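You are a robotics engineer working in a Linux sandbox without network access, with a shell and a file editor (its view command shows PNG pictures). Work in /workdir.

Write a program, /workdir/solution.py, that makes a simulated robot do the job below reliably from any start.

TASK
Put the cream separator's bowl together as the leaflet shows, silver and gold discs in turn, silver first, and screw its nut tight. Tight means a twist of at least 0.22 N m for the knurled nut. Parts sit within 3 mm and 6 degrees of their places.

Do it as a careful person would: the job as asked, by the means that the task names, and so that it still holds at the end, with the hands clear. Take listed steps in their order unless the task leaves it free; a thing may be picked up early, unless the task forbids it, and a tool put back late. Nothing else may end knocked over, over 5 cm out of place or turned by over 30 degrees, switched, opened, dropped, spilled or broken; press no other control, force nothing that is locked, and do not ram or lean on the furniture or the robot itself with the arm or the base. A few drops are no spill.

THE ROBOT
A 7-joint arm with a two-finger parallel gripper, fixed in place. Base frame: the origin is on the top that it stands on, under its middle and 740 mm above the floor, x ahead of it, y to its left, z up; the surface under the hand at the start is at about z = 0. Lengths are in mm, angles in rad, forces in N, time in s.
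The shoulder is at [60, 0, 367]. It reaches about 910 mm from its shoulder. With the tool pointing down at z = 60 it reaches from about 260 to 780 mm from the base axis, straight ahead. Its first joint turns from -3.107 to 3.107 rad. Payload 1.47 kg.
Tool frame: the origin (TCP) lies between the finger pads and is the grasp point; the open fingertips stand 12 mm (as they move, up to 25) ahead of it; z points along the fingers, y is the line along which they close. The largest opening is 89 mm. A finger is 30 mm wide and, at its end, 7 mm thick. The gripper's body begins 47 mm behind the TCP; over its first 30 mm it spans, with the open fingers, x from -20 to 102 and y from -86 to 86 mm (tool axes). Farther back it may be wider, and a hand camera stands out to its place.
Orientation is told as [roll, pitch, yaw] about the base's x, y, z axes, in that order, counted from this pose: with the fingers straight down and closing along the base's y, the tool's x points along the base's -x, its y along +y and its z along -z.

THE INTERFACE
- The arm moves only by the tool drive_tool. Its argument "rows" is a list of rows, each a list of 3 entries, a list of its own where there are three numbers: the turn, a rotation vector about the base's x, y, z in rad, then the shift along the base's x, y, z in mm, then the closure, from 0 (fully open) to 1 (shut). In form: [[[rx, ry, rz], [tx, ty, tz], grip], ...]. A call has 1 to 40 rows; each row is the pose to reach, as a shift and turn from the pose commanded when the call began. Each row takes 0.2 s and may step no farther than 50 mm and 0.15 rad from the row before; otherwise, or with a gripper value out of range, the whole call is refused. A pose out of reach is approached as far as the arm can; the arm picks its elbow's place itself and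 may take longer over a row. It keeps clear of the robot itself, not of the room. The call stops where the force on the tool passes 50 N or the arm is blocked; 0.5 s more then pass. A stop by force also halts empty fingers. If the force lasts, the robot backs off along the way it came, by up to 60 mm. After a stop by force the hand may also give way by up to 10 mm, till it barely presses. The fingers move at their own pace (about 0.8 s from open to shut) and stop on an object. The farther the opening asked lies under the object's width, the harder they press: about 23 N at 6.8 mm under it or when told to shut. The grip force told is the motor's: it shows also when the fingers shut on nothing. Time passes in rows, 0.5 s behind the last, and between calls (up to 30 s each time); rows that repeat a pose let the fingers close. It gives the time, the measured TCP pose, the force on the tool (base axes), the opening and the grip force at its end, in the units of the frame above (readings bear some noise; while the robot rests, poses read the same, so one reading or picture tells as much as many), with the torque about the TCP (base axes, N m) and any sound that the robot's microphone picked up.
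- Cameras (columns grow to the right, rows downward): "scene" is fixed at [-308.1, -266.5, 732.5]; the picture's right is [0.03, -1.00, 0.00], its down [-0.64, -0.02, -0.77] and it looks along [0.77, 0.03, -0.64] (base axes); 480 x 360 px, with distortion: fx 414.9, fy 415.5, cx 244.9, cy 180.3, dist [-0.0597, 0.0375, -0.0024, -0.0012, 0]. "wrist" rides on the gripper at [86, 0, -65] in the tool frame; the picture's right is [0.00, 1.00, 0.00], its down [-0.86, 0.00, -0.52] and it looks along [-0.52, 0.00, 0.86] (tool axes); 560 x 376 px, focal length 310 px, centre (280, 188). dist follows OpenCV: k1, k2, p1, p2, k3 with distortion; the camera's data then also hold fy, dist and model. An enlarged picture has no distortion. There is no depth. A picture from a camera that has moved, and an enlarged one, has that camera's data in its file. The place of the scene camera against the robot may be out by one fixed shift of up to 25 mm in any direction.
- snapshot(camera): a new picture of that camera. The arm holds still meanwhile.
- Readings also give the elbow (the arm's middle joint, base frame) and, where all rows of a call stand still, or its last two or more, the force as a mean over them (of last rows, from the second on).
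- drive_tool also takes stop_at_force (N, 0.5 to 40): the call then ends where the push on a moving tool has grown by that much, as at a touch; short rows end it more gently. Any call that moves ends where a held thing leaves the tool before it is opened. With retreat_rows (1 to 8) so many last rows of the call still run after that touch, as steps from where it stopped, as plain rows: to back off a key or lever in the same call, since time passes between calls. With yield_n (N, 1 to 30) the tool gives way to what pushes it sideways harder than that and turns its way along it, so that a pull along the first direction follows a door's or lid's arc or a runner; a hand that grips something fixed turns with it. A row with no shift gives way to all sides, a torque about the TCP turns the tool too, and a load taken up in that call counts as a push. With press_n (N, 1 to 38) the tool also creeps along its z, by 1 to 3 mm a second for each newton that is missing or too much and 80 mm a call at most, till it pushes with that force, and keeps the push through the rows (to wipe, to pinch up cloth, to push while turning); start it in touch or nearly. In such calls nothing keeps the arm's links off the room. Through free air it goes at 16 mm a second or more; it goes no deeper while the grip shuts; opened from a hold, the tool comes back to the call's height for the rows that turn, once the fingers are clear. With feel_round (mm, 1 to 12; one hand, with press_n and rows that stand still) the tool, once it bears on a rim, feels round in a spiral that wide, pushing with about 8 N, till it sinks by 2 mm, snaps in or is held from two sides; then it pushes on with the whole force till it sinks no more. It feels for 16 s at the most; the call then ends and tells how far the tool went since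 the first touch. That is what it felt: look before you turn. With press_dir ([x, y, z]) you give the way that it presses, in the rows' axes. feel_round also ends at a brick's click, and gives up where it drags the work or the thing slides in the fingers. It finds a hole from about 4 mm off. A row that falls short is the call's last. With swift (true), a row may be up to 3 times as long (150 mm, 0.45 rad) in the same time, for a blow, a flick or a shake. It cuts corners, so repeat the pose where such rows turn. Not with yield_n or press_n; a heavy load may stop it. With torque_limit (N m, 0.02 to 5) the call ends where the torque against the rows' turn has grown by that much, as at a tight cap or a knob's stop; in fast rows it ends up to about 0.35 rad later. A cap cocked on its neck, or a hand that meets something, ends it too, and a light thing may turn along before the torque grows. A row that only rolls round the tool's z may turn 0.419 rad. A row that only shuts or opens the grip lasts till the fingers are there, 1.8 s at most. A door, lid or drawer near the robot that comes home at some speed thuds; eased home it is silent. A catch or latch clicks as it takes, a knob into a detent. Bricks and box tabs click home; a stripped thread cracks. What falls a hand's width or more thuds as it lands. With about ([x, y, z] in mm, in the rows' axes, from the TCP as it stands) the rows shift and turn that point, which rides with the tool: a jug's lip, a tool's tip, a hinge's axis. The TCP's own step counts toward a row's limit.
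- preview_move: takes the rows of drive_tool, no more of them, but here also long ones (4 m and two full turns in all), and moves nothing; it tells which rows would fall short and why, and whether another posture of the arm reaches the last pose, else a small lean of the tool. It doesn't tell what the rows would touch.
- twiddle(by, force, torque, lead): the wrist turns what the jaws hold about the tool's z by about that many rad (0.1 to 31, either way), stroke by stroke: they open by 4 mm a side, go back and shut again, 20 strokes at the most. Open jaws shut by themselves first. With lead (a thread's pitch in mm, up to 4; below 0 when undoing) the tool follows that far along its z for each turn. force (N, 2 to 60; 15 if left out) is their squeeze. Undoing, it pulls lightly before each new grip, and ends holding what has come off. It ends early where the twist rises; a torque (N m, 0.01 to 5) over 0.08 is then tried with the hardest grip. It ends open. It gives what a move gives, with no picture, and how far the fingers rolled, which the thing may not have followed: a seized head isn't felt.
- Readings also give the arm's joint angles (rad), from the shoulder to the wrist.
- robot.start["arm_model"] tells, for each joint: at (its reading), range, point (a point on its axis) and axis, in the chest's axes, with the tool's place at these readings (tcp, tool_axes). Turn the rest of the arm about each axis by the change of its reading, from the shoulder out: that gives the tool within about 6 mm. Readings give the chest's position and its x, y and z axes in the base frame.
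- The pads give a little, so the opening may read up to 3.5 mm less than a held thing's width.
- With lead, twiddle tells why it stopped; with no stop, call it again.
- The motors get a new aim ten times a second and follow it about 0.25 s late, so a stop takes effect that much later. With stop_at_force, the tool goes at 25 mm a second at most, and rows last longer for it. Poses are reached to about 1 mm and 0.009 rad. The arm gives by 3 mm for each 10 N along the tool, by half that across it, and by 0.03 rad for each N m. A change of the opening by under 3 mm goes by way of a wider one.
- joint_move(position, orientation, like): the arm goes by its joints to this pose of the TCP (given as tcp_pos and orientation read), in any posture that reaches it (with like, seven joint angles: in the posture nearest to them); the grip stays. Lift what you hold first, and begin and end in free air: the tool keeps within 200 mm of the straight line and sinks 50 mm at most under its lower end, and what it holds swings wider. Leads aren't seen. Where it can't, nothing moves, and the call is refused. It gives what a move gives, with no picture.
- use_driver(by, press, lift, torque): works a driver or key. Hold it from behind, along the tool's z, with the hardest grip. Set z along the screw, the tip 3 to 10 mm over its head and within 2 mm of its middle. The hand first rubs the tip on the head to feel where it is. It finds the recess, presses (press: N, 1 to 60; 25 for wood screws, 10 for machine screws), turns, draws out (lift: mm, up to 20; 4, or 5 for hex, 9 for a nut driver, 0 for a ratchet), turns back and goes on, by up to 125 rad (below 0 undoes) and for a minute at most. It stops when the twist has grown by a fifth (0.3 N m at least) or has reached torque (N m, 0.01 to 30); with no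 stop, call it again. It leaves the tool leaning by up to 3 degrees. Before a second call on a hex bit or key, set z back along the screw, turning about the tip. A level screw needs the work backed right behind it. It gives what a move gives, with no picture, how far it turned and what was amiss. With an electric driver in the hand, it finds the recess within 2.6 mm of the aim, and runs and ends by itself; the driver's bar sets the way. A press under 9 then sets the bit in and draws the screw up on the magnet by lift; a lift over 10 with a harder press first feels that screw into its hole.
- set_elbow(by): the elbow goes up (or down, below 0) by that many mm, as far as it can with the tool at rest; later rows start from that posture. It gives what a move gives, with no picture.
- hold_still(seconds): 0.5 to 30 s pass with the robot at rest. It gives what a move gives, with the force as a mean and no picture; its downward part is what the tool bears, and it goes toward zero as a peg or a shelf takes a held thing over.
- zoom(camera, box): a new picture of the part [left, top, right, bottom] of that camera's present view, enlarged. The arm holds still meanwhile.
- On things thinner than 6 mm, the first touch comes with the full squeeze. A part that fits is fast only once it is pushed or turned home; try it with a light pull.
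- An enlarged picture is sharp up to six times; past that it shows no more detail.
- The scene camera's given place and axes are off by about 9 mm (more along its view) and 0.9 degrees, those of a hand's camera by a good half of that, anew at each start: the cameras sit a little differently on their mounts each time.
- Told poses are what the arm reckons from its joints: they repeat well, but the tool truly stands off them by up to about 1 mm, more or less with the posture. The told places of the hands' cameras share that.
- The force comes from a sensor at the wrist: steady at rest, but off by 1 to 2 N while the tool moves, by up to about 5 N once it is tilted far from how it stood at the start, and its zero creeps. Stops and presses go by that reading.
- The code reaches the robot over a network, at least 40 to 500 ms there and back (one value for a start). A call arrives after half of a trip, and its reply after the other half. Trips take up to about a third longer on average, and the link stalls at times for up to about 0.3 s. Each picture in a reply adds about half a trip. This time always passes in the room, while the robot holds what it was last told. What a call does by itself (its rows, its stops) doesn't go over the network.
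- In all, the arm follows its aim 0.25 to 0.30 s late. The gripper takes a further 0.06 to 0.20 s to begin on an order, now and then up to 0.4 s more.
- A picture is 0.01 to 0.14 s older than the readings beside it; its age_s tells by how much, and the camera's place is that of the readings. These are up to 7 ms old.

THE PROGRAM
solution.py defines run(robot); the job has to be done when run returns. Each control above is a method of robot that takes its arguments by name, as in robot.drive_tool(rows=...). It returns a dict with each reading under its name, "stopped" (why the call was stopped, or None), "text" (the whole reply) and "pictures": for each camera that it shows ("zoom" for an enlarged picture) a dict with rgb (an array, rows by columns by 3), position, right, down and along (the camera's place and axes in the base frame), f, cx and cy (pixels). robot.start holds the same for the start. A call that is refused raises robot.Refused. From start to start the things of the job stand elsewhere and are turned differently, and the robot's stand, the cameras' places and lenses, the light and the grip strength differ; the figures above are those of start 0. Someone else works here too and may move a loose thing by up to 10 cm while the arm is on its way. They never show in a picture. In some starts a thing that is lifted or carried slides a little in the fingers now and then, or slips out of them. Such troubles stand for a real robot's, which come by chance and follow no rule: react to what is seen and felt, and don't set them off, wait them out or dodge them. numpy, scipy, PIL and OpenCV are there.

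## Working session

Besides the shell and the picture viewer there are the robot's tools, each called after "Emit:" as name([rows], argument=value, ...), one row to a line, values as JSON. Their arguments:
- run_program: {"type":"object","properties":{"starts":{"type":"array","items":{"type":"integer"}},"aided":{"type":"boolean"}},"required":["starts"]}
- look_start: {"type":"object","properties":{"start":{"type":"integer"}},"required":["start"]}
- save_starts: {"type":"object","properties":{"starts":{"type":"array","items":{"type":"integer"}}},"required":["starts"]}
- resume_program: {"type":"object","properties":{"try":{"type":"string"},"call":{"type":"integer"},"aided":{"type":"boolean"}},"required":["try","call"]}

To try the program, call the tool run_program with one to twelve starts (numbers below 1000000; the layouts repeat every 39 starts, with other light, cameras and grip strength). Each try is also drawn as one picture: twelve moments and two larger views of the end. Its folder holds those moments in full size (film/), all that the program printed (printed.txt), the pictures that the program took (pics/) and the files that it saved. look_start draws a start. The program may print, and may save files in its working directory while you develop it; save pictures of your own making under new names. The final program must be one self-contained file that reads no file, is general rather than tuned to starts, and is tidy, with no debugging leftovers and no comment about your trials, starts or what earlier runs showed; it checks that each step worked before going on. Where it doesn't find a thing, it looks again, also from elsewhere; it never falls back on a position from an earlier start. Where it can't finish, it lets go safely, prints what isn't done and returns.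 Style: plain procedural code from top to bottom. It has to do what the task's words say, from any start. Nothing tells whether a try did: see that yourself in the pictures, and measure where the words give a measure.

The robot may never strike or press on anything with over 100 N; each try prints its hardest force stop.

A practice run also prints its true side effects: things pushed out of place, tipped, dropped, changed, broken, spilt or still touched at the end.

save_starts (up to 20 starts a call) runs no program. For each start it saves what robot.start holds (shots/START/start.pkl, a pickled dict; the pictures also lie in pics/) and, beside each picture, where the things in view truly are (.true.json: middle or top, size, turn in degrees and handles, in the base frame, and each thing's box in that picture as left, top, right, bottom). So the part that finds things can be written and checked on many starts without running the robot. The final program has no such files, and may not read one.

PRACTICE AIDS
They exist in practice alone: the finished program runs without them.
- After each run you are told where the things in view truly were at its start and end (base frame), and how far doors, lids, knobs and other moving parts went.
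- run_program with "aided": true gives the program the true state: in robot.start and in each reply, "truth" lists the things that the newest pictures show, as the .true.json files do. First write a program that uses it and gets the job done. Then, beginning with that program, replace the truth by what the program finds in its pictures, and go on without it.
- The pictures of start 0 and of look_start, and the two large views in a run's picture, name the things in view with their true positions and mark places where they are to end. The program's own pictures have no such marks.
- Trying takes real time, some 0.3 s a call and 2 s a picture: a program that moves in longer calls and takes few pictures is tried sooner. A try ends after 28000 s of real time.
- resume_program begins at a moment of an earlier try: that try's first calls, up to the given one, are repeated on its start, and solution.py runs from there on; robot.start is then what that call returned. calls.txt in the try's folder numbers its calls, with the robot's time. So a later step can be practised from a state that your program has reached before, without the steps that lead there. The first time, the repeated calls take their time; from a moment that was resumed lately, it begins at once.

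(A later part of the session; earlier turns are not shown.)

```bash
cd /workdir/my; python3 sumr.py 020 | cut -c1-150 | head -120
```

```text
== 020_start27 [10] mount [ 3.5  1.6 -3.7  6.4 -1.   0.9] base [393.5  84.5  -0. ] 15 29.3
   [13] pick ring at [580.7 -45.1  12. ] cost 8.2 depth 0.0 grasp
   [22]    held moved [ 0.4  1.  -1. ] tilt [-0.048  0.094 -0.029] 0.71
   [33]    doubtful distributor [ 425. -197.    0.] 0.39
   [33]    found distributor [ 428. -195.   -1.] 0.64
   [37]    doubtful necked disc [354. -94.   0.] 0.43
   [37]    found necked disc [354. -90.  -0.] 0.8
   [37] pick distributor at [ 427.7 -195.5   -0. ] cost 1.5 depth
   [51]    reached 43.7 of 39.5 F [0.1, 0.0, 0.7] w 20.8 stopped in row 4: the force on
   [60]    reached 44.2 of 39.5 F [0.2, 0.0, 0.5] w 20.8 stopped in row 4: the force on
   [69]    reached 44.4 of 39.5 F [-0.1, 0.4, 0.7] w 20.8 stopped in row 4: the force on
   [73] set down at [ 470. -150.    0.] cost 1.4 z [ 0.62  0.   -0.78] axis [ 0.   -0.01  1.  ]
   [75]    lowest 2.9 w 20.8 stopped in row 13: the force on the tool changed 
   [75] LEFT distributor [ 470. -150.    3.] 20.8 stopped in row 13: the force on the tool changed by as much as was asked; the commanded pose now lie
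   [84]    examine distributor [ 470. -150.   32.] (array([ 471.9, -151.3,   30.6]), array([-0.01, -0.01,  1.  ]), 0.73)
   [87] pick distributor at [ 471.9 -150.4   -0. ] cost 1.4 depth
   [105]    doubtful necked disc [354. -90.   0.] 0.38
   [105]    found necked disc [353. -93.   2.] 0.82
   [143] pick silver disc at [539.7 227.8  24.2] cost 4.0 depth 0
   [158]    seat [-0.2  0.4  5.2] tilt [ 0.001 -0.009] 0.83
   OK
== 020_start28 [2]    way 8.6 4.6 [0.7]
   [13] mount [ 9.   7.5  7.8  8.1 -4.5  3.4] base [ 515.9 -275.5   -0. ] 15 36.3
   [149] pick gold disc at [221.  -29.9  24.2] cost 19.9 depth 0.0 grasp (1, -7, 6, 1.0) z [ 0.84  0.   -0.54]
   [158] set down at [ 500. -450.    0.] cost 32.5 z [ 0.78  0.   -0.62] axis [-0.07 -0.06  1.  ]
   [160]    lowest 6.5 w 59.5 stopped in row 13: the force on the tool changed 
   [160] LEFT gold disc [ 501. -450.    9.] 59.5 stopped in row 13: the force on the tool changed by as much as was asked; the commanded pose now lies
   [170]    examine gold disc [ 500. -450.   24.] (array([ 500.7, -451.6,    7.9]), array([0., 0., 1.]), 0.99)
   [173] pick gold disc at [ 500.7 -451.7    0. ] cost 19.4 depth 0.2 grasp (1, 0, 1.2, 0.0) z [ 0.  0. -1.]
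   [183] set down at [ 500. -450.    0.] cost 34.6 z [-0.01 -0.   -1.  ] axis [-0. -0.  1.]
   [185]    lowest 1.3 w 58.5 stopped in row 13: the force on the tool changed 
   [185] LEFT gold disc [ 501. -450.    2.] 58.5 stopped in row 13: the force on the tool changed by as much as was asked; the commanded pose now lies
   [195]    examine gold disc [ 501. -450.   24.] (array([ 500.1, -451.5,    8.3]), array([-0.,  0.,  1.]), 0.99)
   [198] pick gold disc at [ 500.1 -451.5    0. ] cost 19.4 depth 0.2 grasp (1, 0, 1.2, 0.0) z [ 0.  0. -1.]
   [204] LEFT gold disc [ 502. -452.   19.] 0.0 stopped in row 6: the held thing left the tool; the commanded pose is now the measured one
   [214]    examine gold disc [ 502. -453.   24.] (array([ 502.7, -453.5,    8.3]), array([-0.,  0.,  1.]), 0.99)
   [217] pick gold disc at [ 502.7 -453.5    0. ] cost 19.4 depth 0.2 grasp (1, 0, 1.2, 0.0) z [ 0.  0. -1.]
   [227] set down at [ 500. -450.    0.] cost 34.6 z [ 0.  0. -1.] axis [ 0.   -0.01  1.  ]
   [229]    lowest 1.0 w 58.1 stopped in row 13: the force on the tool changed 
   [229] LEFT gold disc [ 501. -451.    1.] 58.1 stopped in row 13: the force on the tool changed by as much as was asked; the commanded pose now lies
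   [239]    examine gold disc [ 501. -451.   24.] (array([ 500.8, -451.9,    8.4]), array([-0.,  0.,  1.]), 0.99)
   [242] pick gold disc at [ 500.8 -451.9    0. ] cost 19.4 depth 0.2 grasp (1, 0, 1.2, 0.0) z [ 0.  0. -1.]
   [252] set down at [ 500. -450.    0.] cost 34.7 z [ 0. -0. -1.] axis [-0. -0.  1.]
   [254]    lowest 0.8 w 58.8 stopped in row 13: the force on the tool changed 
   [254] LEFT gold disc [ 501. -451.    1.] 58.8 stopped in row 13: the force on the tool changed by as much as was asked; the commanded pose now lies
   [264]    examine gold disc [ 501. -451.   24.] (array([ 500.7, -452.4,    8.5]), array([-0.,  0.,  1.]), 0.99)
   [267] pick gold disc at [ 500.8 -452.4    0. ] cost 19.4 depth 0.2 grasp (1, 0, 1.2, 0.0) z [ 0.  0. -1.]
   [282]    examine gold disc [ 501. -452.   24.] (array([ 506.4, -452.9,    8.8]), array([-0.,  0.,  1.]), 0.99)
   [285] pick gold disc at [ 506.4 -452.9    0. ] cost 37.1 depth 1.7 grasp (1, 0, 1.2, -0.1) z [-0.1  0.  -1. ]
   [300]    examine gold disc [ 506. -453.   24.] (array([ 507.8, -454.4,    8.4]), array([-0.,  0.,  1.]), 0.99)
   [303] pick gold disc at [ 507.8 -454.4    0. ] cost 37.6 depth 1.7 grasp (1, 0, 1.2, 0.1) z [ 0.1  0.  -1. ]
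   [318]    examine gold disc [ 508. -454.   24.] (array([ 505.6, -448.4,    9. ]), array([ 0., -0.,  1.]), 0.99)
   [321] pick gold disc at [ 505.6 -448.4    0. ] cost 37.8 depth 2.0 grasp (1, 10, 3, 0.0) z [ 0.  0. -1.]
   [336]    examine gold disc [ 506. -448.   24.] (array([ 524.4, -464.9,    8.9]), array([-0.,  0.,  1.]), 0.99)
   [339] pick gold disc at [ 524.4 -464.9    0. ] cost 24.8 depth 0.2 grasp (1, 0, 1.2, 0.0) z [ 0.  0. -1.]
   [354]    examine gold disc [ 524. -465.   24.] (array([ 527.1, -467.1,    8.4]), array([0., 0., 1.]), 0.89)
   [357] pick gold disc at [ 527.1 -467.1    0. ] cost 25.2 depth 0.2 grasp (1, 0, 1.2, 0.0) z [ 0.  0. -1.]
   [364] LEFT gold disc [ 529. -468.   96.] 3.7 stopped in row 6: the held thing left the tool; the commanded pose is now the measured one
   [374]    examine gold disc [ 528. -468.   24.] (array([ 575.8, -469.7,   31.4]), array([-0.97,  0.06,  0.24]), 0.44)
   [380]    examine gold disc [ 576. -470.   31.] (array([ 593.5, -470.9,    9.7]), array([-0.06,  0.  , -1.  ]), 0.93)
   [383] pick gold disc at [ 594.  -470.9   16.5] cost 23.0 depth 0.0 grasp (1, -7, 6, -2.0) z [ 0.91  0.   -0.42]
   [393] set down at [ 380. -390.    0.] cost 50.2 z [-0.66  0.   -0.75] axis [-0.93  0.24  0.28]
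   [395]    lowest -0.1 w 59.2 stopped in row 14: the force on the tool changed
   [396]    rolled [409.7, -396.7, 33.2] w 59.2 F [0.2, 1.0, 2.1] None
   [396] LEFT gold disc [ 397. -394.   25.] 59.2 None
   [406]    examine gold disc [ 389. -392.   24.] (array([ 411.5, -397.3,    9.2]), array([ 0., -0.,  1.]), 0.99)
   [409] pick gold disc at [ 411.4 -397.3    0. ] cost 41.3 depth 0.2 grasp (1, 0, 1.2, 0.0) z [ 0.  0. -1.]
   [419] set down at [ 590. -450.    0.] cost 30.6 z [-0.01 -0.   -1.  ] axis [ 0.01 -0.01  1.  ]
   [421]    lowest 45.0 w 23.1 stopped in row 1: the held thing left the tool; 
   [421] LEFT gold disc [ 590. -450.   45.] 23.1 stopped in row 1: the held thing left the tool; the commanded pose is now the measured one
   [430]    examine gold disc [ 590. -450.   24.] (array([ 571.3, -457.7,    9. ]), array([ 0.01, -0.  ,  1.  ]), 0.75)
   [433] pick gold disc at [ 571.3 -457.7    0. ] cost 16.4 depth 0.2 grasp (1, 0, 1.2, 0.0) z [ 0.  0. -1.]
   [442] LEFT gold disc [ 590. -450.  232.] 0.0 None
   [450]    examine gold disc [ 590. -450.   24.] None
   [461]    examine gold disc [ 842. -338.   23.] (array([ 858.2, -335.2,    7.7]), array([-0.,  0.,  1.]), 0.93)
   [465] pick gold disc at [ 858.2 -335.2    0. ] cost 191.4 depth 4.7 grasp (1, -10, 3, 0.8) z [ 0.72  0.   -0.7 ]
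   [478]    examine gold disc [ 858. -335.   24.] (array([ 858.2, -335.1,    7.7]), array([-0.,  0.,  1.]), 0.92)
   [480] REFUSED joint_move it found no way there; nothing moved
   [491]    examine gold disc [ 858. -335.   24.] (array([ 858.3, -335.3,    7.9]), array([-0.,  0.,  1.]), 0.91)
   [491] Stopped: the gold disc could not be put on. Not put on: gold disc, silver disc, gold disc, silver disc, gold disc, necked disc, hood, nut.
== 020_start29 [10] mount [-0.6 -0.7  2.8 -8.3  5.4 -4.3] base [324.6 154.2  -0. ] 15 25.9
   [33] pick distributor at [ 314.7 -112.2    0. ] cost 3.0 depth
   [35]    close [-1.   0.6 -0. ] 0.41 shown 1.00
   [127] pick silver disc at [440.8 373.   24.2] cost 3.9 depth 0
   [135]    held moved [-2.1  1.2 -5.4] tilt [ 0.014 -0.053  0.013] 0.97
   [279] pick nut at [628.3 120.9   0. ] cost 1.2 depth 0.0 grasp
   [281]    close [ 0.2 -0.6 -0. ] 0.08 shown 1.00
   [291]    examine nut [628. 121.  24.] None
   [300]    examine nut [559. 140.  20.] (array([557.6, 141.2,   9.1]), array([ 0.  , -0.06, -1.  ]), 0.77)
   OK
== 020_start30 [10] mount [ 0.5  2.3  0.9 -4.6  2.2 -0.7] base [220.2 343.6  -0. ] 15 24.1
   [13] pick ring at [428.8 355.4  12. ] cost 7.2 depth 0.0 grasp
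   [23]    spindle [ 0.  -1.4 -0. ] 0.29
   [203] pick silver disc at [253.4 697.9  24.2] cost 3.5 depth 0
   [212]    spindle [ 0.2 -1.7  0. ] 0.33
   [278] pick nut at [440.8 592.9   0. ] cost 1.1 depth 0.0 grasp
   [287]    spindle [ 0.3 -1.4  0. ] 0.27
   OK
== 020_start31 [10] mount [-2.8  2.2 -8.3  1.1 -3.8  1.6] base [397.3  86.6  -0. ] 15 25.1
   [33] pick distributor at [ 341.9 -191.    -0. ] cost 2.0 depth
   [48]    seat [ 0.  -0.3 -1.1] tilt [-0.003  0.019] 0.44
   [48] LEFT distributor [397.  87.  41.] 40.5 None
   [56]    examine distributor [397.  87.  87.] (array([397. ,  86.2,  71.5]), array([ 0.01, -0.  ,  1.  ]), 0.75)
   [59] pick silver disc at [538.7 168.1  24.2] cost 4.0 depth 0.
   [74]    seat [-0.2  2.4 10.7] tilt [ 0.001 -0.062] 0.66
   [74] LEFT silver disc [397.  87.  44.] 72.0 None
   [83]    examine silver disc [397.  87.  67.] (array([396.3,  86.7,  53.6]), array([-0.,  0.,  1.]), 0.92)
   [86] pick gold disc at [595.7 237.8  24.2] cost 4.2 depth 0.0 
   [101]    seat [-0.7  2.1  7.1] tilt [ 0.011 -0.057] 0.74
   [101] LEFT gold disc [397.  87.  47.] 72.5 None
   [110]    examine gold disc [397.  87.  71.] (array([396.3,  86.6,  56.2]), array([-0.,  0.,  1.]), 0.94)
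   OK
== 020_start32 [12] mount [  1.3  -1.8 -12.6   1.   -2.8   5.7] base [ 550.8 -240.8   -0. ] 15 33.0
   OK
== 020_start33 [10] mount [ 1.   0.9  0.3 -4.7  1.6  2.7] base [218.8 339.3  -0. ] 15 24.5
   [278] pick nut at [444.2 533.4   0. ] cost 0.1 depth 0.0 grasp
   [291]    pull [220.3, 338.0, 160.9] [0.4, 0.3, -0.9] 
   [294]    nut on [219.3, 339.3, 154.3] [220.  339.8 127.4] [-1.1, -1.8, 6.0] 32.3 
   OK
== 020_start35 [14] mount [ 4.7  4.3 -3.7  2.6  3.2 -0.3] base [395.8  84.8  -0. ] 15 39.3
```

```bash
cd /workdir; wc -l src/*.py; cat src/00_head.py; cat src/50_job.py
```

```text
  102 src/00_head.py
  278 src/10_see.py
  118 src/15_tumbled.py
  153 src/20_arm.py
  195 src/30_move.py
  297 src/40_find.py
  455 src/50_job.py
 1598 total
"""Assemble the cream separator's bowl: ring, distributor, ten discs, necked disc, hood, nut.

Every part is a solid of revolution. It is found by fitting its circles to the edges in the hand
camera's pictures, measured again in the fingers beside the spindle, lowered by feel and checked
where it sits. Lengths are in mm, angles in rad.
"""
from itertools import product
from types import SimpleNamespace as Record

import cv2
import numpy as np
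from scipy.optimize import least_squares, minimize
from scipy.spatial import ConvexHull
from scipy.spatial.transform import Rotation

UP = np.array([0.0, 0.0, 1.0])

# Shapes, as (radius, height over the foot): "body" is the outer profile, "edges" and "under" are the circles
# that show as edges from above and from below, "creases" show from aside, and on "skin" the colour is read.
DISC = dict(body=[(30, 0), (30, 2), (15.3, 16.4), (11.4, 16.5)], edges=[(30, 1.6), (15.3, 16.4), (11.4, 16.4)],
            under=[(30, 0.4), (17, 14.4), (11.4, 15)], creases=[], skin=(23, 8.9), rests=24.2)
SHAPES = {
    "base": Record(body=[(39.5, 26), (39.5, 33), (32.4, 33.1), (32.4, 39), (31, 41), (7, 41.1), (7, 123), (5.4, 125)],
                   edges=[(39.3, 32.8), (5.6, 125)], skin=(47, 25), rests=0, colour="wood"),
    "ring": Record(body=[(38.5, 0), (38.5, 0.1)], edges=[(38.5, 2.4), (33.7, 2.4)], under=[(38.5, 1.6), (33.7, 1.6)],
                   creases=[], skin=(36.1, 4.2), rests=12, colour="red"),
    "distributor": Record(body=[(26, 0), (26, 3), (13.5, 16), (10.8, 16.1), (10.8, 59), (9.2, 62), (7.5, 62.1)],
                          edges=[(26, 2.5), (10.8, 59), (7.5, 62)], under=[(26, 0.5), (10.8, 59)],
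                          creases=[(13.5, 16)], skin=(20, 9.3), rests=0, colour="grey"),
    "silver disc": Record(colour="grey", **DISC),
    "gold disc": Record(colour="gold", **DISC),
    "necked disc": Record(body=[(30, 0), (30, 2), (14.5, 17), (14.5, 33), (13.5, 34), (11.5, 34.1)],
                          edges=[(30, 1.6), (14.3, 33.2), (11.5, 34)], under=[(30, 0.4), (11.5, 17)],
                          creases=[(14.5, 17)], skin=(23, 8.9), rests=0, colour="blue"),
    "hood": Record(body=[(36.6, 0), (36, 44), (18.6, 63), (18.6, 80), (17.6, 81), (7.6, 81.1)],
                   edges=[(36.6, 1), (18.3, 80.5), (7.6, 81)], under=[(36.6, 0.3), (33, 0), (33, 43)],
                   creases=[(36, 43), (18.6, 63)], skin=(13, 81), rests=0, colour="grey"),
    "nut": Record(body=[(6.8, -0.1), (16.8, 0), (16.8, 13), (16, 14), (6.8, 14.1)], edges=[(16.3, 13.7), (6.8, 14)],
                  under=[(16.3, -0.1), (6.8, -0.1), (16.8, 13)], creases=[(16.8, 0.5)], skin=(11.5, 14), rests=0, colour="gold"),
}
TWO_FACED = ("ring", "nut")
PLAIN_DISCS = ("silver disc", "gold disc")
ASSEMBLY = ["ring", "distributor", *PLAIN_DISCS * 5, "necked disc", "hood", "nut"]
SEATS = [33, 41] + [44 + 3.5 * k for k in range(11)] + [37, 118]
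SPINDLE_TOP = 125.0
NUT_TURNS = 24.0  # the least that the nut turns from the thread's start to its seat
EDGE_FLOOR = 0.025  # the weakest step in log brightness that counts as an edge
SURE_FIT = {"ring": 0.63, "distributor": 0.63, "silver disc": 0.7, "gold disc": 0.7, "necked disc": 0.6,
            "hood": 0.5, "nut": 0.7}

# The bench is mapped on a grid of square cells.
WORKSPACE = np.array([[-400.0, -750.0], [1050.0, 1000.0]])
CELL = 2.5
GROUND = np.dstack(np.meshgrid(*[np.arange(low, high, CELL) for low, high in WORKSPACE.T], 0.0)).astype(np.float32)

# The robot. Obstacles are boxes: x, y, two half widths, yaw, a radius that pads them, and their top.
SHOULDER = np.array([60.0, 0.0])
PLATE, PLATE_TOP = np.array([[-140.0, -125.0], [147.0, 215.0]]), 100.0
ROBOT_BOXES = [[*PLATE.mean(0), *np.ptp(PLATE, axis=0) / 2, 0, 0, PLATE_TOP],
               [*SHOULDER, 0, 0, 0, 70, 330], [-100, 170, 0, 0, 0, 35, 1200]]
FINGERS_DOWN = np.diag([-1.0, 1.0, -1.0])
CAMERA = np.array([86.0, 0.0, -65.0])
CAMERA_DOWN = 0.54  # the hand's tilt at which its camera looks straight down
SIGHT_LINE = np.array([-np.sin(CAMERA_DOWN), 0, np.cos(CAMERA_DOWN)])
MOUNT_SPREAD = np.array([5.0, 5.0, 5.0, 0.01, 0.01, 0.01])
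WIDEST = 89.0
HAND_TILTS = np.array([-0.78, 1.2])  # farther than this the hand meets the bench
AZIMUTHS = np.radians(np.arange(-175, 180, 10))
TRAVEL_HEIGHT = 190.0  # of the hand's lowest point
CARRY_HEIGHT = 142.0  # of the held part's lowest point
UNREACHABLE = 100.0  # the cost of a pose out of reach
TOO_CROWDED = 60.0  # the cost above which the hand does not go
WALL_GAP = 95.0  # from the leaflet's lower edge to the beam on the wall

# Grasps for the way onto the spindle. The point of the part's axis at "level" over its foot comes to lie at
# x and y in the tool's axes, "depth" behind the fingertips. The hand leans by "tilt", so that the spindle passes
# between its body and its camera. The part is let go "falls" above its seat.
LEAN = 0.66
DISC_GRASP = Record(level=1, x=-6, ys=[0], depth=6, width=60, opening=76, release=72, tilt=LEAN, falls=7)
GRASPS = {
    "ring": Record(level=2, x=-8, ys=[-36, 36], depth=6, width=6, opening=22, release=14, tilt=LEAN, falls=14.5),
    "distributor": Record(level=50, x=0, ys=[0], depth=10, width=21.6, opening=48, release=40, tilt=LEAN, falls=0),
    "silver disc": DISC_GRASP,
    "gold disc": DISC_GRASP,
    "necked disc": Record(level=30, x=-4, ys=[0], depth=7, width=29, opening=52, release=45, tilt=LEAN, falls=0),
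    "hood": Record(level=76.5, x=-4, ys=[0], depth=7, width=37.2, opening=60, release=55, tilt=LEAN, falls=0),
    "nut": Record(level=9, x=0, ys=[0], depth=5.5, width=33.5, opening=55, release=50, tilt=0.0, falls=0),
}

# Where a part that lies awkwardly can be pinched, as (level, width, the level under which it is wider),
# and the most that it may lean when let go if it is to fall on its foot.
PINCHES = {
    "ring": [(2, 6, -np.inf)],
    "distributor": [(48, 21.6, 17), (1.5, 52, -np.inf)],
    "silver disc": [(1, 60, -np.inf)],
    "gold disc": [(1, 60, -np.inf)],
    "necked disc": [(31, 29, 17), (1, 60, -np.inf)],
    "hood": [(77, 37.2, 63), (32, 72, -np.inf)],
    "nut": [(7, 33.5, -np.inf)],
}
RIGHTS_ITSELF = {"ring": 1.0, "distributor": 0.6, "silver disc": 1.3, "gold disc": 1.3, "necked disc": 1.0,
                 "hood": 0.5, "nut": 0.7}


# ---------------------------------------------------------------- picking up

def held_point(grasp, y):
    return np.array([grasp.x, y, finger_tip(grasp.width) - grasp.depth])


def rescue_grasps(kind):
    """Every way to pinch a part, with a cost for a shallow bite and for a lean that the hand could not undo."""
    radii, heights = np.array(SHAPES[kind].body).T
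    grasps = []
    for (level, width, floor), tilt in product(PINCHES[kind], np.arange(-31, 32) / 10):
        lean = abs(tilt - np.clip(tilt, *HAND_TILTS))
        toward_palm = (radii * abs(np.sin(tilt)) + (heights - level) * np.cos(tilt)).max()
        for x, depth in ((0, 9), (-7, 6), (7, 6), (0, 4), (-10, 3), (10, 3), (0, 1.2)):
            pad = [level + (side - x) * np.sin(tilt) - (depth - back) * np.cos(tilt) for side in (-15, 15) for back in (0, 35)]
            if min(pad) > floor and toward_palm + depth < finger_tip(width) + 43:
                cost = 30 / (1 + min(depth, 15 - abs(x))) + 12 * lean + 30 * (lean > RIGHTS_ITSELF[kind])
                grasps.append(Record(level=level, x=x, ys=GRASPS[kind].ys, depth=depth, width=width,
                                     opening=width + (8 if depth < 2 and kind != "ring" else 16), tilt=tilt, cost=cost))
    return grasps


def failed_before(job, tools):
    """A cost for each of these tool axes that is like one with which this step has failed."""
    return sum(20 * ((tools * failed).sum((1, 2)) > 2.75) for failed in job.failed)


def grasp_options(job, part, grasp, y, boxes):
    """The hand's poses for this grasp round the part's axis, rated by the room that the hand has."""
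    spot, point = part.foot + grasp.level * part.axis, held_point(grasp, y)
    tools = frame_of(part.axis) @ hand_axes(heading_of(spot) + AZIMUTHS, grasp.tilt)
    tools = tools[(tools[:, 2, 2] < -0.3) & (np.abs(tools[:, 2, 1]) < 0.55)]
    if not len(tools):
        return []
    tcps = spot - tools @ point
    costs, depths = hand_crowding(job, tcps, tools, grasp.opening, boxes)
    tips = tcps[:, 2] + tools[:, 2, 2] * finger_tip(grasp.width) - np.abs(tools[:, 2, :2]) @ [15, grasp.width / 2 + 5]
    shut_depths = np.maximum(hand_crowding(job, tcps, tools, grasp.width, boxes)[1], -tips)
    costs += 10 * shut_depths + getattr(grasp, "cost", 0) + failed_before(job, tools)
    return [Record(grasp=grasp, point=point, tcp=tcp, tool=tool, cost=cost, depth=depth)
            for tcp, tool, cost, depth in zip(tcps, tools, costs, np.maximum(depths, shut_depths))]


def best_grasp(job, part, grasps):
    """The best of these grasps: the hand's pose at the part, and its pose and posture high above it."""
    boxes = obstacles(job, [part])
    options = [option for grasp in grasps for y in grasp.ys for option in grasp_options(job, part, grasp, y, boxes)]
    options.sort(key=lambda option: option.cost)
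    options = options[:150] + options[150:1500:9]
    if not options:
        return Record(cost=np.inf, depth=np.inf)
    tcps, tools = (np.array([getattr(option, name) for option in options]) for name in ("tcp", "tool"))
    angles, high_cost = rate_poses(job, overhead(tcps, tools), tools, WIDEST)
    costs = [option.cost for option in options] + rate_arm(job, tcps, tools, boxes)[1] + high_cost
    best = np.argmin(costs + effort(job, angles))
    return Record(**{**vars(options[best]), "cost": costs[best], "angles": angles[best]})


def plan_grasp(job, part):
    """The grasp for the way onto the spindle if there is room and reach for it, else one to move the part with."""
    plan = best_grasp(job, part, [GRASPS[part.kind]])
    if plan.depth > 1 or plan.cost > UNREACHABLE:
        plan = min(plan, best_grasp(job, part, rescue_grasps(part.kind)), key=lambda plan: plan.cost)
    return plan


def holding(job, grasp):
    return grasp.width - 4.5 < job.reading["grip_width"] < grasp.width + 4


def take_hold(job, part):
    """One try at gripping a part where it lies. Returns how it lies in the hand, or None."""
    plan, tumbled = plan_grasp(job, part), getattr(part, "tumbled", False)
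    if not travel(job, overhead(plan.tcp, plan.tool), plan.tool, plan.angles):
        job.failed.append(plan.tool)
        return None
    set_fingers(job, WIDEST if part.kind == "ring" else plan.grasp.opening)
    view = look(job)
    update_parts(job, view)
    if not any(part is other for other in job.parts):
        return None
    if part.kind == "ring" and not tumbled:
        mark_rest(job, view, part)
    plan = plan_grasp(job, part)
    grasp, tool = plan.grasp, plan.tool
    job.failed.append(tool)
    print(f"pick {part.kind} at {part.foot.round(1)} cost {plan.cost:.1f} depth {plan.depth:.1f} grasp {grasp.level, grasp.x, grasp.depth, float(grasp.tilt)} z {tool[2].round(2)}")  # DEBUG
    back = unit(UP - tool[2, 1] * tool[:, 1])
    before = plan.tcp + 42 * back
    if (np.linalg.norm(swing_between(pose_of(job.reading)[1], tool)) > 0.3
            and not travel(job, overhead(before, tool), tool, plan.angles)):
        return None
    job.opening = grasp.opening
    if not (drive(job, [(overhead(before, tool), tool), (before + 80 * tumbled * UP, tool)])
            and (not tumbled or drive(job, [(before, tool)], step=5, stop_at_force=6))):
        return None

    freedom = (20, 20, 0.01, 1e-4) if not tumbled else (2.5, 2.5, 0.01, 1e-4) if abs(part.axis[2]) == 1 else (2, 2, 2, 0.03)
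    close = fit_part([look(job)], part, freedom, (4, 2, 1, 0.8), round_about(job, part.foot, part))
    tcp = close.foot + grasp.level * close.axis - tool @ plan.point
    print(f"   close {(tcp - plan.tcp).round(1)} {close.support:.2f} shown {close.shown:.2f}")  # DEBUG
    if close.support < (0.3 if tumbled else 0.4):
        return None
    to_the_bench = 4 * (grasp.depth < 2)
    drive(job, [(tcp + 36 * back, tool), (tcp - to_the_bench * back, tool)], step=5, stop_at_force=4)
    short = (job.reading["tcp_pos"] - tcp) @ back
    if short < grasp.depth + 3:
        set_fingers(job, 0)
    print(f"   short {short:.1f} width {job.reading['grip_width']} F {job.reading['ft_force']}")  # DEBUG
    if not holding(job, grasp):
        return None
    forget(job, part)
    job.failed.pop()
    if not tumbled and part.foot[2] > 0:
        job.perches.append(close.foot)
    tcp, tool = pose_of(job.reading)
    axis = close.axis @ tool
    foot = (close.foot + grasp.level * close.axis - tcp) @ tool * [1, 0, 1] + [0, plan.point[1], 0] - grasp.level * axis
    return Record(kind=part.kind, grasp=grasp, foot=foot, axis=axis)


def in_room(job, held):
    """Where the held part is now."""
    tcp, tool = pose_of(job.reading)
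    return Record(kind=held.kind, foot=tcp + tool @ held.foot, axis=tool @ held.axis,
                  tumbled=held.grasp is not GRASPS[held.kind] or held.axis[2] > 0)


def lift(job, held):
    """Lift the held part above everything, clear of the robot's plate. Tells whether it came along."""
    part = in_room(job, held)
    tcp, tool = pose_of(job.reading)
    away = part.foot[:2] - np.clip(part.foot[:2], *PLATE)
    away = np.r_[unit(away) * max(radius_of(held.kind) + 18 - np.linalg.norm(away), 0), 0]
    height = max(CARRY_HEIGHT - surface_of(part)[:, 2].min(), 30)
    free = drive(job, [(tcp + (height if on_spindle(job, part) else 25) * UP, tool)], step=5, stop_at_force=12)
    if free and not on_spindle(job, part):
        free = drive(job, [(tcp + 28 * UP + away, tool), (tcp + height * UP + away, tool)], step=25)
    return free and holding(job, held.grasp)


def measure_held(job, held):
    """Correct how the part lies in the hand, since it may have slid. Returns it, or None if it isn't made out."""
    view, guess = look(job), in_room(job, held)
    tcp, tool = pose_of(job.reading)
    circles = None if guess.tumbled else SHAPES[held.kind].edges + [(36, 43)] * (held.kind == "hood")
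    part = fit_part([view], guess, (5, 5, 2, 0.1), (5, 2.5, 1.2, 0.7), circles=circles)
    if part.support < 0.55:
        pinch = guess.foot + held.grasp.level * guess.axis
        for angle, x, z in product((-0.4, -0.2, 0, 0.2, 0.4), (-6, 0, 6), (-4, 0, 4, 8)):
            axis = turn(angle * tool[:, 1]) @ guess.axis
            slid = Record(**{**vars(guess), "foot": pinch + tool @ [x, 0, z] - held.grasp.level * axis, "axis": axis})
            slid = fit_part([view], slid, (5, 5, 3, 0.15), (5, 2.5, 1.2, 0.7), circles=circles)
            part = slid if slid.support > max(part.support, 0.55) and slid.shown > 0.3 else part
    print(f"   held moved {((part.foot - tcp) @ tool - held.foot).round(1)} tilt {(part.axis @ tool - held.axis).round(3)} {part.support:.2f}")  # DEBUG
< truncated lines 269-284 >
...ND[::12, ::12].reshape(-1, 3).astype(float)
    room = np.min([beside(spots, obstacles(job)).min(1), before_leaflet(job, spots), 110 - beyond_area(job, spots)], axis=0)
    worth = (np.minimum(room, 130) - np.abs(np.linalg.norm(spots[:, :2] - SHOULDER, axis=1) - 480) / 6
             - 200 * (beyond_area(job, spots) > 20))
    best = []
    for spot in spots[np.argsort(-worth)[:60]]:
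        if all(np.linalg.norm(spot - other) > 50 for other in best):
            best.append(spot)
    return best[:6]


def resting_tcp(held, tool, spot):
    """Where the TCP is when the held part, with the hand turned so, rests on this spot."""
    part = Record(kind=held.kind, foot=tool @ held.foot, axis=tool @ held.axis)
    return spot - np.r_[middle_of(part)[:2], surface_of(part)[:, 2].min()]


def plan_setting_down(job, held):
    """Where and how to set the held part down as upright as can be: on its peg or rest, else on the bench."""
    upright, rests = np.arctan2(held.axis[0], -held.axis[2]), SHAPES[held.kind].rests
    perches = [foot for foot in job.perches if rests and abs(foot[2] - rests) < 1
               and not overlaps(Record(kind=held.kind, foot=foot), job.parts)]
    options = []
    for tilt in {float(np.clip(upright, *share * HAND_TILTS)) for share in (1, 0.92, 0.75)}:
        lean = abs(tilt - upright)
        for spot, azimuth in product(perches[-1:] * int(lean == 0) + free_spots(job), AZIMUTHS[::2]):
            tool = upright_tool(held, azimuth, tilt) if lean == 0 else hand_axes(azimuth, tilt)
            cost = 12 * lean + 30 * (lean > RIGHTS_ITSELF[held.kind]) + 30 * (spot[2] < rests)
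            options.append(Record(spot=spot, tool=tool, tcp=resting_tcp(held, tool, spot), cost=cost))
    tcps, tools = (np.array([getattr(option, name) for option in options]) for name in ("tcp", "tool"))
    angles, high_cost = rate_poses(job, overhead(tcps, tools) + 40 * UP, tools, held.grasp.width)
    costs = [option.cost for option in options] + rate_poses(job, tcps, tools, held.grasp.opening)[1] + high_cost
    best = np.argmin(costs + effort(job, angles) + failed_before(job, tools))
    return Record(**{**vars(options[best]), "cost": costs[best], "angles": angles[best]})


def roll_toward_upright(job, held):
    """Roll a held part that leans on the bench over its lowest edge, so that it falls on its foot when let go."""
    part = in_room(job, held)
    if part.axis[2] < 0.9 and holding(job, held.grasp):
        edge = min(surface_of(part), key=lambda point: point[2])
        lever = part.foot + held.grasp.level * part.axis - edge
        shift(job, turn(0.3 * unit(np.cross(part.axis, UP))) @ lever - lever - 1.5 * UP, step=3, stop_at_force=12)
        print(f"   rolled {job.reading['tcp_pos']} w {job.reading['grip_width']} F {job.reading['ft_force']} {job.reading['stopped']}"[:120])  # DEBUG


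def set_down(job, held):
    """Set the held part down by feel; where the hand is held up on the way, go at it in another pose."""
    for _ in range(3):
        plan = plan_setting_down(job, held)
        shift(job, np.maximum(overhead(*pose_of(job.reading)) + 40 * UP - job.reading["tcp_pos"], 0))
        arrived = travel(job, overhead(plan.tcp, plan.tool) + 40 * UP, plan.tool, plan.angles)
        if not holding(job, held.grasp):
            return
        measure_held(job, held)
        tcp = resting_tcp(held, plan.tool, plan.spot)
        print(f"set down at {plan.spot.round(1)} cost {plan.cost:.1f} z {plan.tool[2].round(2)} axis {(plan.tool @ held.axis).round(2)}")  # DEBUG
        if arrived and drive(job, [(overhead(tcp, plan.tool), plan.tool), (tcp + 45 * UP, plan.tool)], step=30):
            drive(job, [(tcp - 3 * UP, plan.tool)], step=4, stop_at_force=4)
        print(f"   lowest {surface_of(in_room(job, held))[:, 2].min():.1f} w {job.reading['grip_width']} {job.reading['stopped']}"[:70])  # DEBUG
        if job.reading["tcp_pos"][2] < tcp[2] + 20 or not holding(job, held.grasp):
            roll_toward_upright(job, held)
            return
        job.failed.append(plan.tool)


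# ---------------------------------------------------------------- putting on the spindle

def on_spindle(job, part):
    return apart(part, job.bowl[0]) < (20 if part.kind == "ring" else 12)


def upright_tool(held, azimuth, tilt):
    """Tool axes, at about this azimuth and tilt, with which the held part stands upright."""
    tool = hand_axes(azimuth, tilt)
    return frame_of(tool @ held.axis).T @ tool


def plan_placing(job, held, level):
    """The hand's pose and posture beside the spindle, from where the camera sees both it and the held part."""
    base = job.bowl[0].foot
    azimuths = heading_of(base) + AZIMUTHS
    tools = np.array([upright_tool(held, azimuth, held.grasp.tilt) for azimuth in azimuths])
    stand_off = (radius_of(held.kind) + 28) * np.c_[np.cos(azimuths), np.sin(azimuths), 0 * azimuths]
    waiting = base + CARRY_HEIGHT * UP - stand_off - tools @ held.foot
    _, low_cost = rate_poses(job, base + level * UP - tools @ held.foot, tools, held.grasp.release, job.bowl)
    angles, high_cost = rate_poses(job, waiting, tools, held.grasp.width, job.bowl)
    best = np.argmin(low_cost + high_cost + 2 * effort(job, angles))
    return Record(tcp=waiting[best], tool=tools[best], angles=angles[best])


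def find_spindle(job, view, others=()):
    """The spindle's foot as this picture has it."""
    circles = [(18.3, 117.5), (5.6, SPINDLE_TOP)] if job.bowl[-1].kind == "hood" else None
    hiding = [part for part in job.bowl[1:] if part.kind != "hood"]
    return fit_part([view], job.bowl[0], (10, 10, 0.01, 1e-4), (3, 1.5, 0.8), [*others, *hiding], circles)


def lower(job, held, level):
    """Lower the held part by feel till its foot is at this level or it goes no farther. Tells the level reached."""
    reached = in_room(job, held).foot[2]
    for force in (5, 7, 9, 11, 11):
        give = 0.2 * np.array(job.reading["ft_force"]) * [1, 1, 0] * (force > 5)
        tcp, tool = pose_of(job.reading)
        drive(job, [(tcp + give, tool), (tcp + give + (level - reached) * UP, tool)], step=3.5, stop_at_force=force)
        before, reached = reached, in_room(job, held).foot[2]
        print(f"   reached {reached:.1f} of {level} F {job.reading['ft_force']} w {job.reading['grip_width']} {(job.reading['stopped'] or '')[:30]}")  # DEBUG
        if reached < level + 3.5 or not holding(job, held.grasp) or (force > 7 and before - reached < 1.5):
            break
    return reached


def resists_pull(job, held, pull):
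    """Whether the held nut stays on the spindle under a light pull of this length."""
    height = job.reading["tcp_pos"][2]
    shift(job, pull * UP, step=1, stop_at_force=5)
    print("   pull", job.reading["tcp_pos"], job.reading["ft_force"], (job.reading["stopped"] or "")[:60])  # DEBUG
    return bool(job.reading["stopped"]) and job.reading["tcp_pos"][2] < height + 3.5 and holding(job, held.grasp)


def start_nut(job, held):
    """Set the held nut on the thread, feeling round and turning it if need be. Tells whether it has caught.

    Its faces look alike, but face down it slides over the thread; it is then noted as being so.
    """
    for feel in (False, True):
        shift(job, -14 * UP, step=2, stop_at_force=6)
        if feel:
            order(job, "drive_tool", rows=[[[0, 0, 0], [0, 0, 0], 1]] * 10, press_n=10, feel_round=5)
            order(job, "drive_tool", rows=[[[0, 0, -0.1 * k], [0, 0, 0], 1] for k in range(1, 9)], press_n=6, torque_limit=0.2)
        print("   nut on", job.reading["tcp_pos"], in_room(job, held).foot.round(1), job.reading["ft_force"], job.reading["grip_width"], (job.reading["stopped"] or "")[:150])  # DEBUG
        if not holding(job, held.grasp):
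            return False
        if in_room(job, held).foot[2] < SPINDLE_TOP - 4.5:
            turn_over(held)
            return False
        if resists_pull(job, held, 10 if feel else 5):
            return True
    return False


def screw_down(job):
    """Screw the nut on till it is tight. Tells whether it also made all the turns down to its seat."""
    rolled = 0.0
    for _ in range(5):
        reply = order(job, "twiddle", by=12, lead=1.5, torque=0.35, force=15)
        rolled += reply["fingers rolled"]
        print("   twiddle", round(rolled, 1), reply["tcp_pos"], reply["stopped"])  # DEBUG
        if reply["stopped"]:
            break
    job.tight = "torque" in (reply["stopped"] or "")
    return job.tight and rolled > NUT_TURNS


def unscrew(job):
    """Undo a nut that has bound above its seat."""
    order(job, "twiddle", by=-30, lead=-1.5, force=40)
    print("   undo", job.reading["fingers rolled"], job.reading["tcp_pos"], job.reading["stopped"], job.reading["grip_width"])  # DEBUG
    job.tight = False


def put_on(job, held, seat):
    """Bring the held part over the spindle and down to its seat. Tells whether it was left there."""
    grasp = held.grasp
    level = seat + (grasp.falls or -1.5)
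    for _ in range(3):
        plan = plan_placing(job, held, level)
        arrived = arc_to(job, plan.tcp, plan.tool) or (holding(job, grasp) and travel(job, plan.tcp, plan.tool, plan.angles))
        part = measure_held(job, held) if arrived and holding(job, grasp) else None
        if part is None or abs(np.arctan2(held.axis[0], -held.axis[2]) - grasp.tilt) > (0.2 if grasp.tilt else 0.08):
            return False
        spindle = find_spindle(job, look(job, job.bowl[0].foot + 90 * UP, 80), [part])
        print(f"   spindle {(spindle.foot - job.bowl[0].foot).round(1)} {spindle.support:.2f}")  # DEBUG
        tcp, tool = pose_of(job.reading)
        righting = frame_of(part.axis).T if grasp.tilt else np.eye(3)
        over, tool = spindle.foot - righting @ (part.foot - tcp), righting @ tool
        if not (drive(job, [(over + CARRY_HEIGHT * UP, tool), (over + (SPINDLE_TOP + 9) * UP, tool)])
                and drive(job, [(over + (SPINDLE_TOP + 6) * UP, tool)])):
            return False
        home = start_nut(job, held) if held.kind == "nut" else lower(job, held, level) < level + 4
        if home and holding(job, grasp):
            home = held.kind != "nut" or screw_down(job)
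            if home:
                set_fingers(job, grasp.release)
                tcp, tool = pose_of(job.reading)
                drive(job, [(np.r_[tcp[:2], plan.tcp[2]], tool), (plan.tcp, plan.tool)])
            return home
        if not (holding(job, grasp) and lift(job, held)) or in_room(job, held).axis[2] < 0:
            return False
    return False


def seated(job, part, seat, above):
    return apart(part, job.bowl[0]) < 4 and -4.5 < part.foot[2] - seat < above and part.axis[2] > 0.995


def on_seat(base, kind, seat):
    return Record(kind=kind, foot=base.foot + seat * UP, axis=UP)


def looks_seated(job, kind, seat):
    """Whether a picture from beside the spindle shows the part on its seat."""
    view = look(job, job.bowl[0].foot + 80 * UP, 95)
    guess = on_seat(find_spindle(job, view), kind, seat)
    part = fit_part([view], guess, (1.5, 1.5, 4, 0.1), (3, 1.5, 0.8), job.bowl[:2])
    print(f"   seat {(part.foot - guess.foot).round(1)} tilt {part.axis[:2].round(3)} {part.support:.2f}")  # DEBUG
    return part.support > 0.45 and seated(job, part, seat, 6.5) and shows_colour([view], part, job.bowl[:2])


# ---------------------------------------------------------------- the job

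def find_again(job, last, seat):
    """Find a part that has left the hand or has been touched, starting where it was last, and list it."""
    rise(job)
    set_fingers(job, WIDEST)
    kind, base, place = last.kind, job.bowl[0].foot, middle_of(last)
    if np.linalg.norm(place[:2] - base[:2]) < 30:
        place = base + (seat + height_of(kind) / 2 + 15) * UP
    else:
        place = np.r_[place[:2], max(reach_of(kind) - 8, 24)]
    part = examine(job, kind, place) or search(job, kind, place)
    if part is not None:
        part.stray = True
        job.parts.append(settled(part, last.axis if kind == "nut" else UP))
        mark_area(job, [part.foot])


def next_part(job, kind):
    """The part of this kind to take next: a stray one, else the nearest to the bowl."""
    return min([part for part in job.parts if part.kind == kind], default=None,
               key=lambda part: apart(part, job.bowl[0]) - 1000 * getattr(part, "stray", False))


def fit_on(job, kind, seat):
    """Put a part of this kind on the bowl, and go on till it is seen to sit there."""
    job.failed = []
    for _ in range(16):
        if next_part(job, kind) is None:
            find_again(job, Record(kind=kind, foot=pose_of(job.reading)[0], axis=UP), seat)
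        part = next_part(job, kind)
        if part is None:
            raise Trouble(f"the {kind} was not found")
        if (job.tight and seated(job, part, seat, 2.5)) if kind == "nut" else seated(job, part, seat, 5):
            forget(job, part)
            return
        held = take_hold(job, part)
        if held is None:
            let_go(job, max(job.opening, GRASPS[kind].opening))
            if any(part is other for other in job.parts):
                forget(job, part)
                find_again(job, part, seat)
            continue
        left_on_seat = False
        if kind == "nut" and on_spindle(job, part) and resists_pull(job, held, 5):
            (unscrew if job.tight else screw_down)(job)
        elif lift(job, held):
            left_on_seat = held.grasp is GRASPS[kind] and put_on(job, held, seat)
            if left_on_seat and looks_seated(job, kind, seat):
                return
            if not left_on_seat and holding(job, held.grasp):
                if in_room(job, held).foot[2] > SPINDLE_TOP + 12 or lift(job, held):
                    set_down(job, held)
        last = on_seat(job.bowl[0], kind, seat) if left_on_seat else in_room(job, held)
        print("LEFT", kind, last.foot.round(), job.reading["grip_width"], job.reading["stopped"])  # DEBUG
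        set_fingers(job, held.grasp.opening)
        find_again(job, last, seat)
    raise Trouble(f"the {kind} could not be put on")


def run(robot):
    job = Record(robot=robot, reading=robot.start, opening=WIDEST, arm=arm_model(robot.start), mount=np.zeros(6),
                 tint=None, parts=[], bowl=[], places=[], pegs=[], fixtures=list(ROBOT_BOXES), walls=[], rest=[],
                 leaflet=np.full(GROUND.shape[:2], 400, np.float32), tight=False)
    try:
        survey(job)
        print("mount", (job.mount * [1, 1, 1, 1e3, 1e3, 1e3]).round(1), "base", job.bowl[0].foot.round(1), len(job.parts), job.reading["time_s"])  # DEBUG
        for kind, seat in zip(ASSEMBLY, SEATS):
            fit_on(job, kind, seat)
            job.bowl.append(on_seat(job.bowl[0], kind, seat))
        print("The bowl is together and its nut is tight.")
    except (Trouble, robot.Refused) as trouble:
        print(f"Stopped: {trouble}. Not put on: {', '.join(ASSEMBLY[len(job.bowl[1:]):])}.")
    let_go(job, WIDEST)
```

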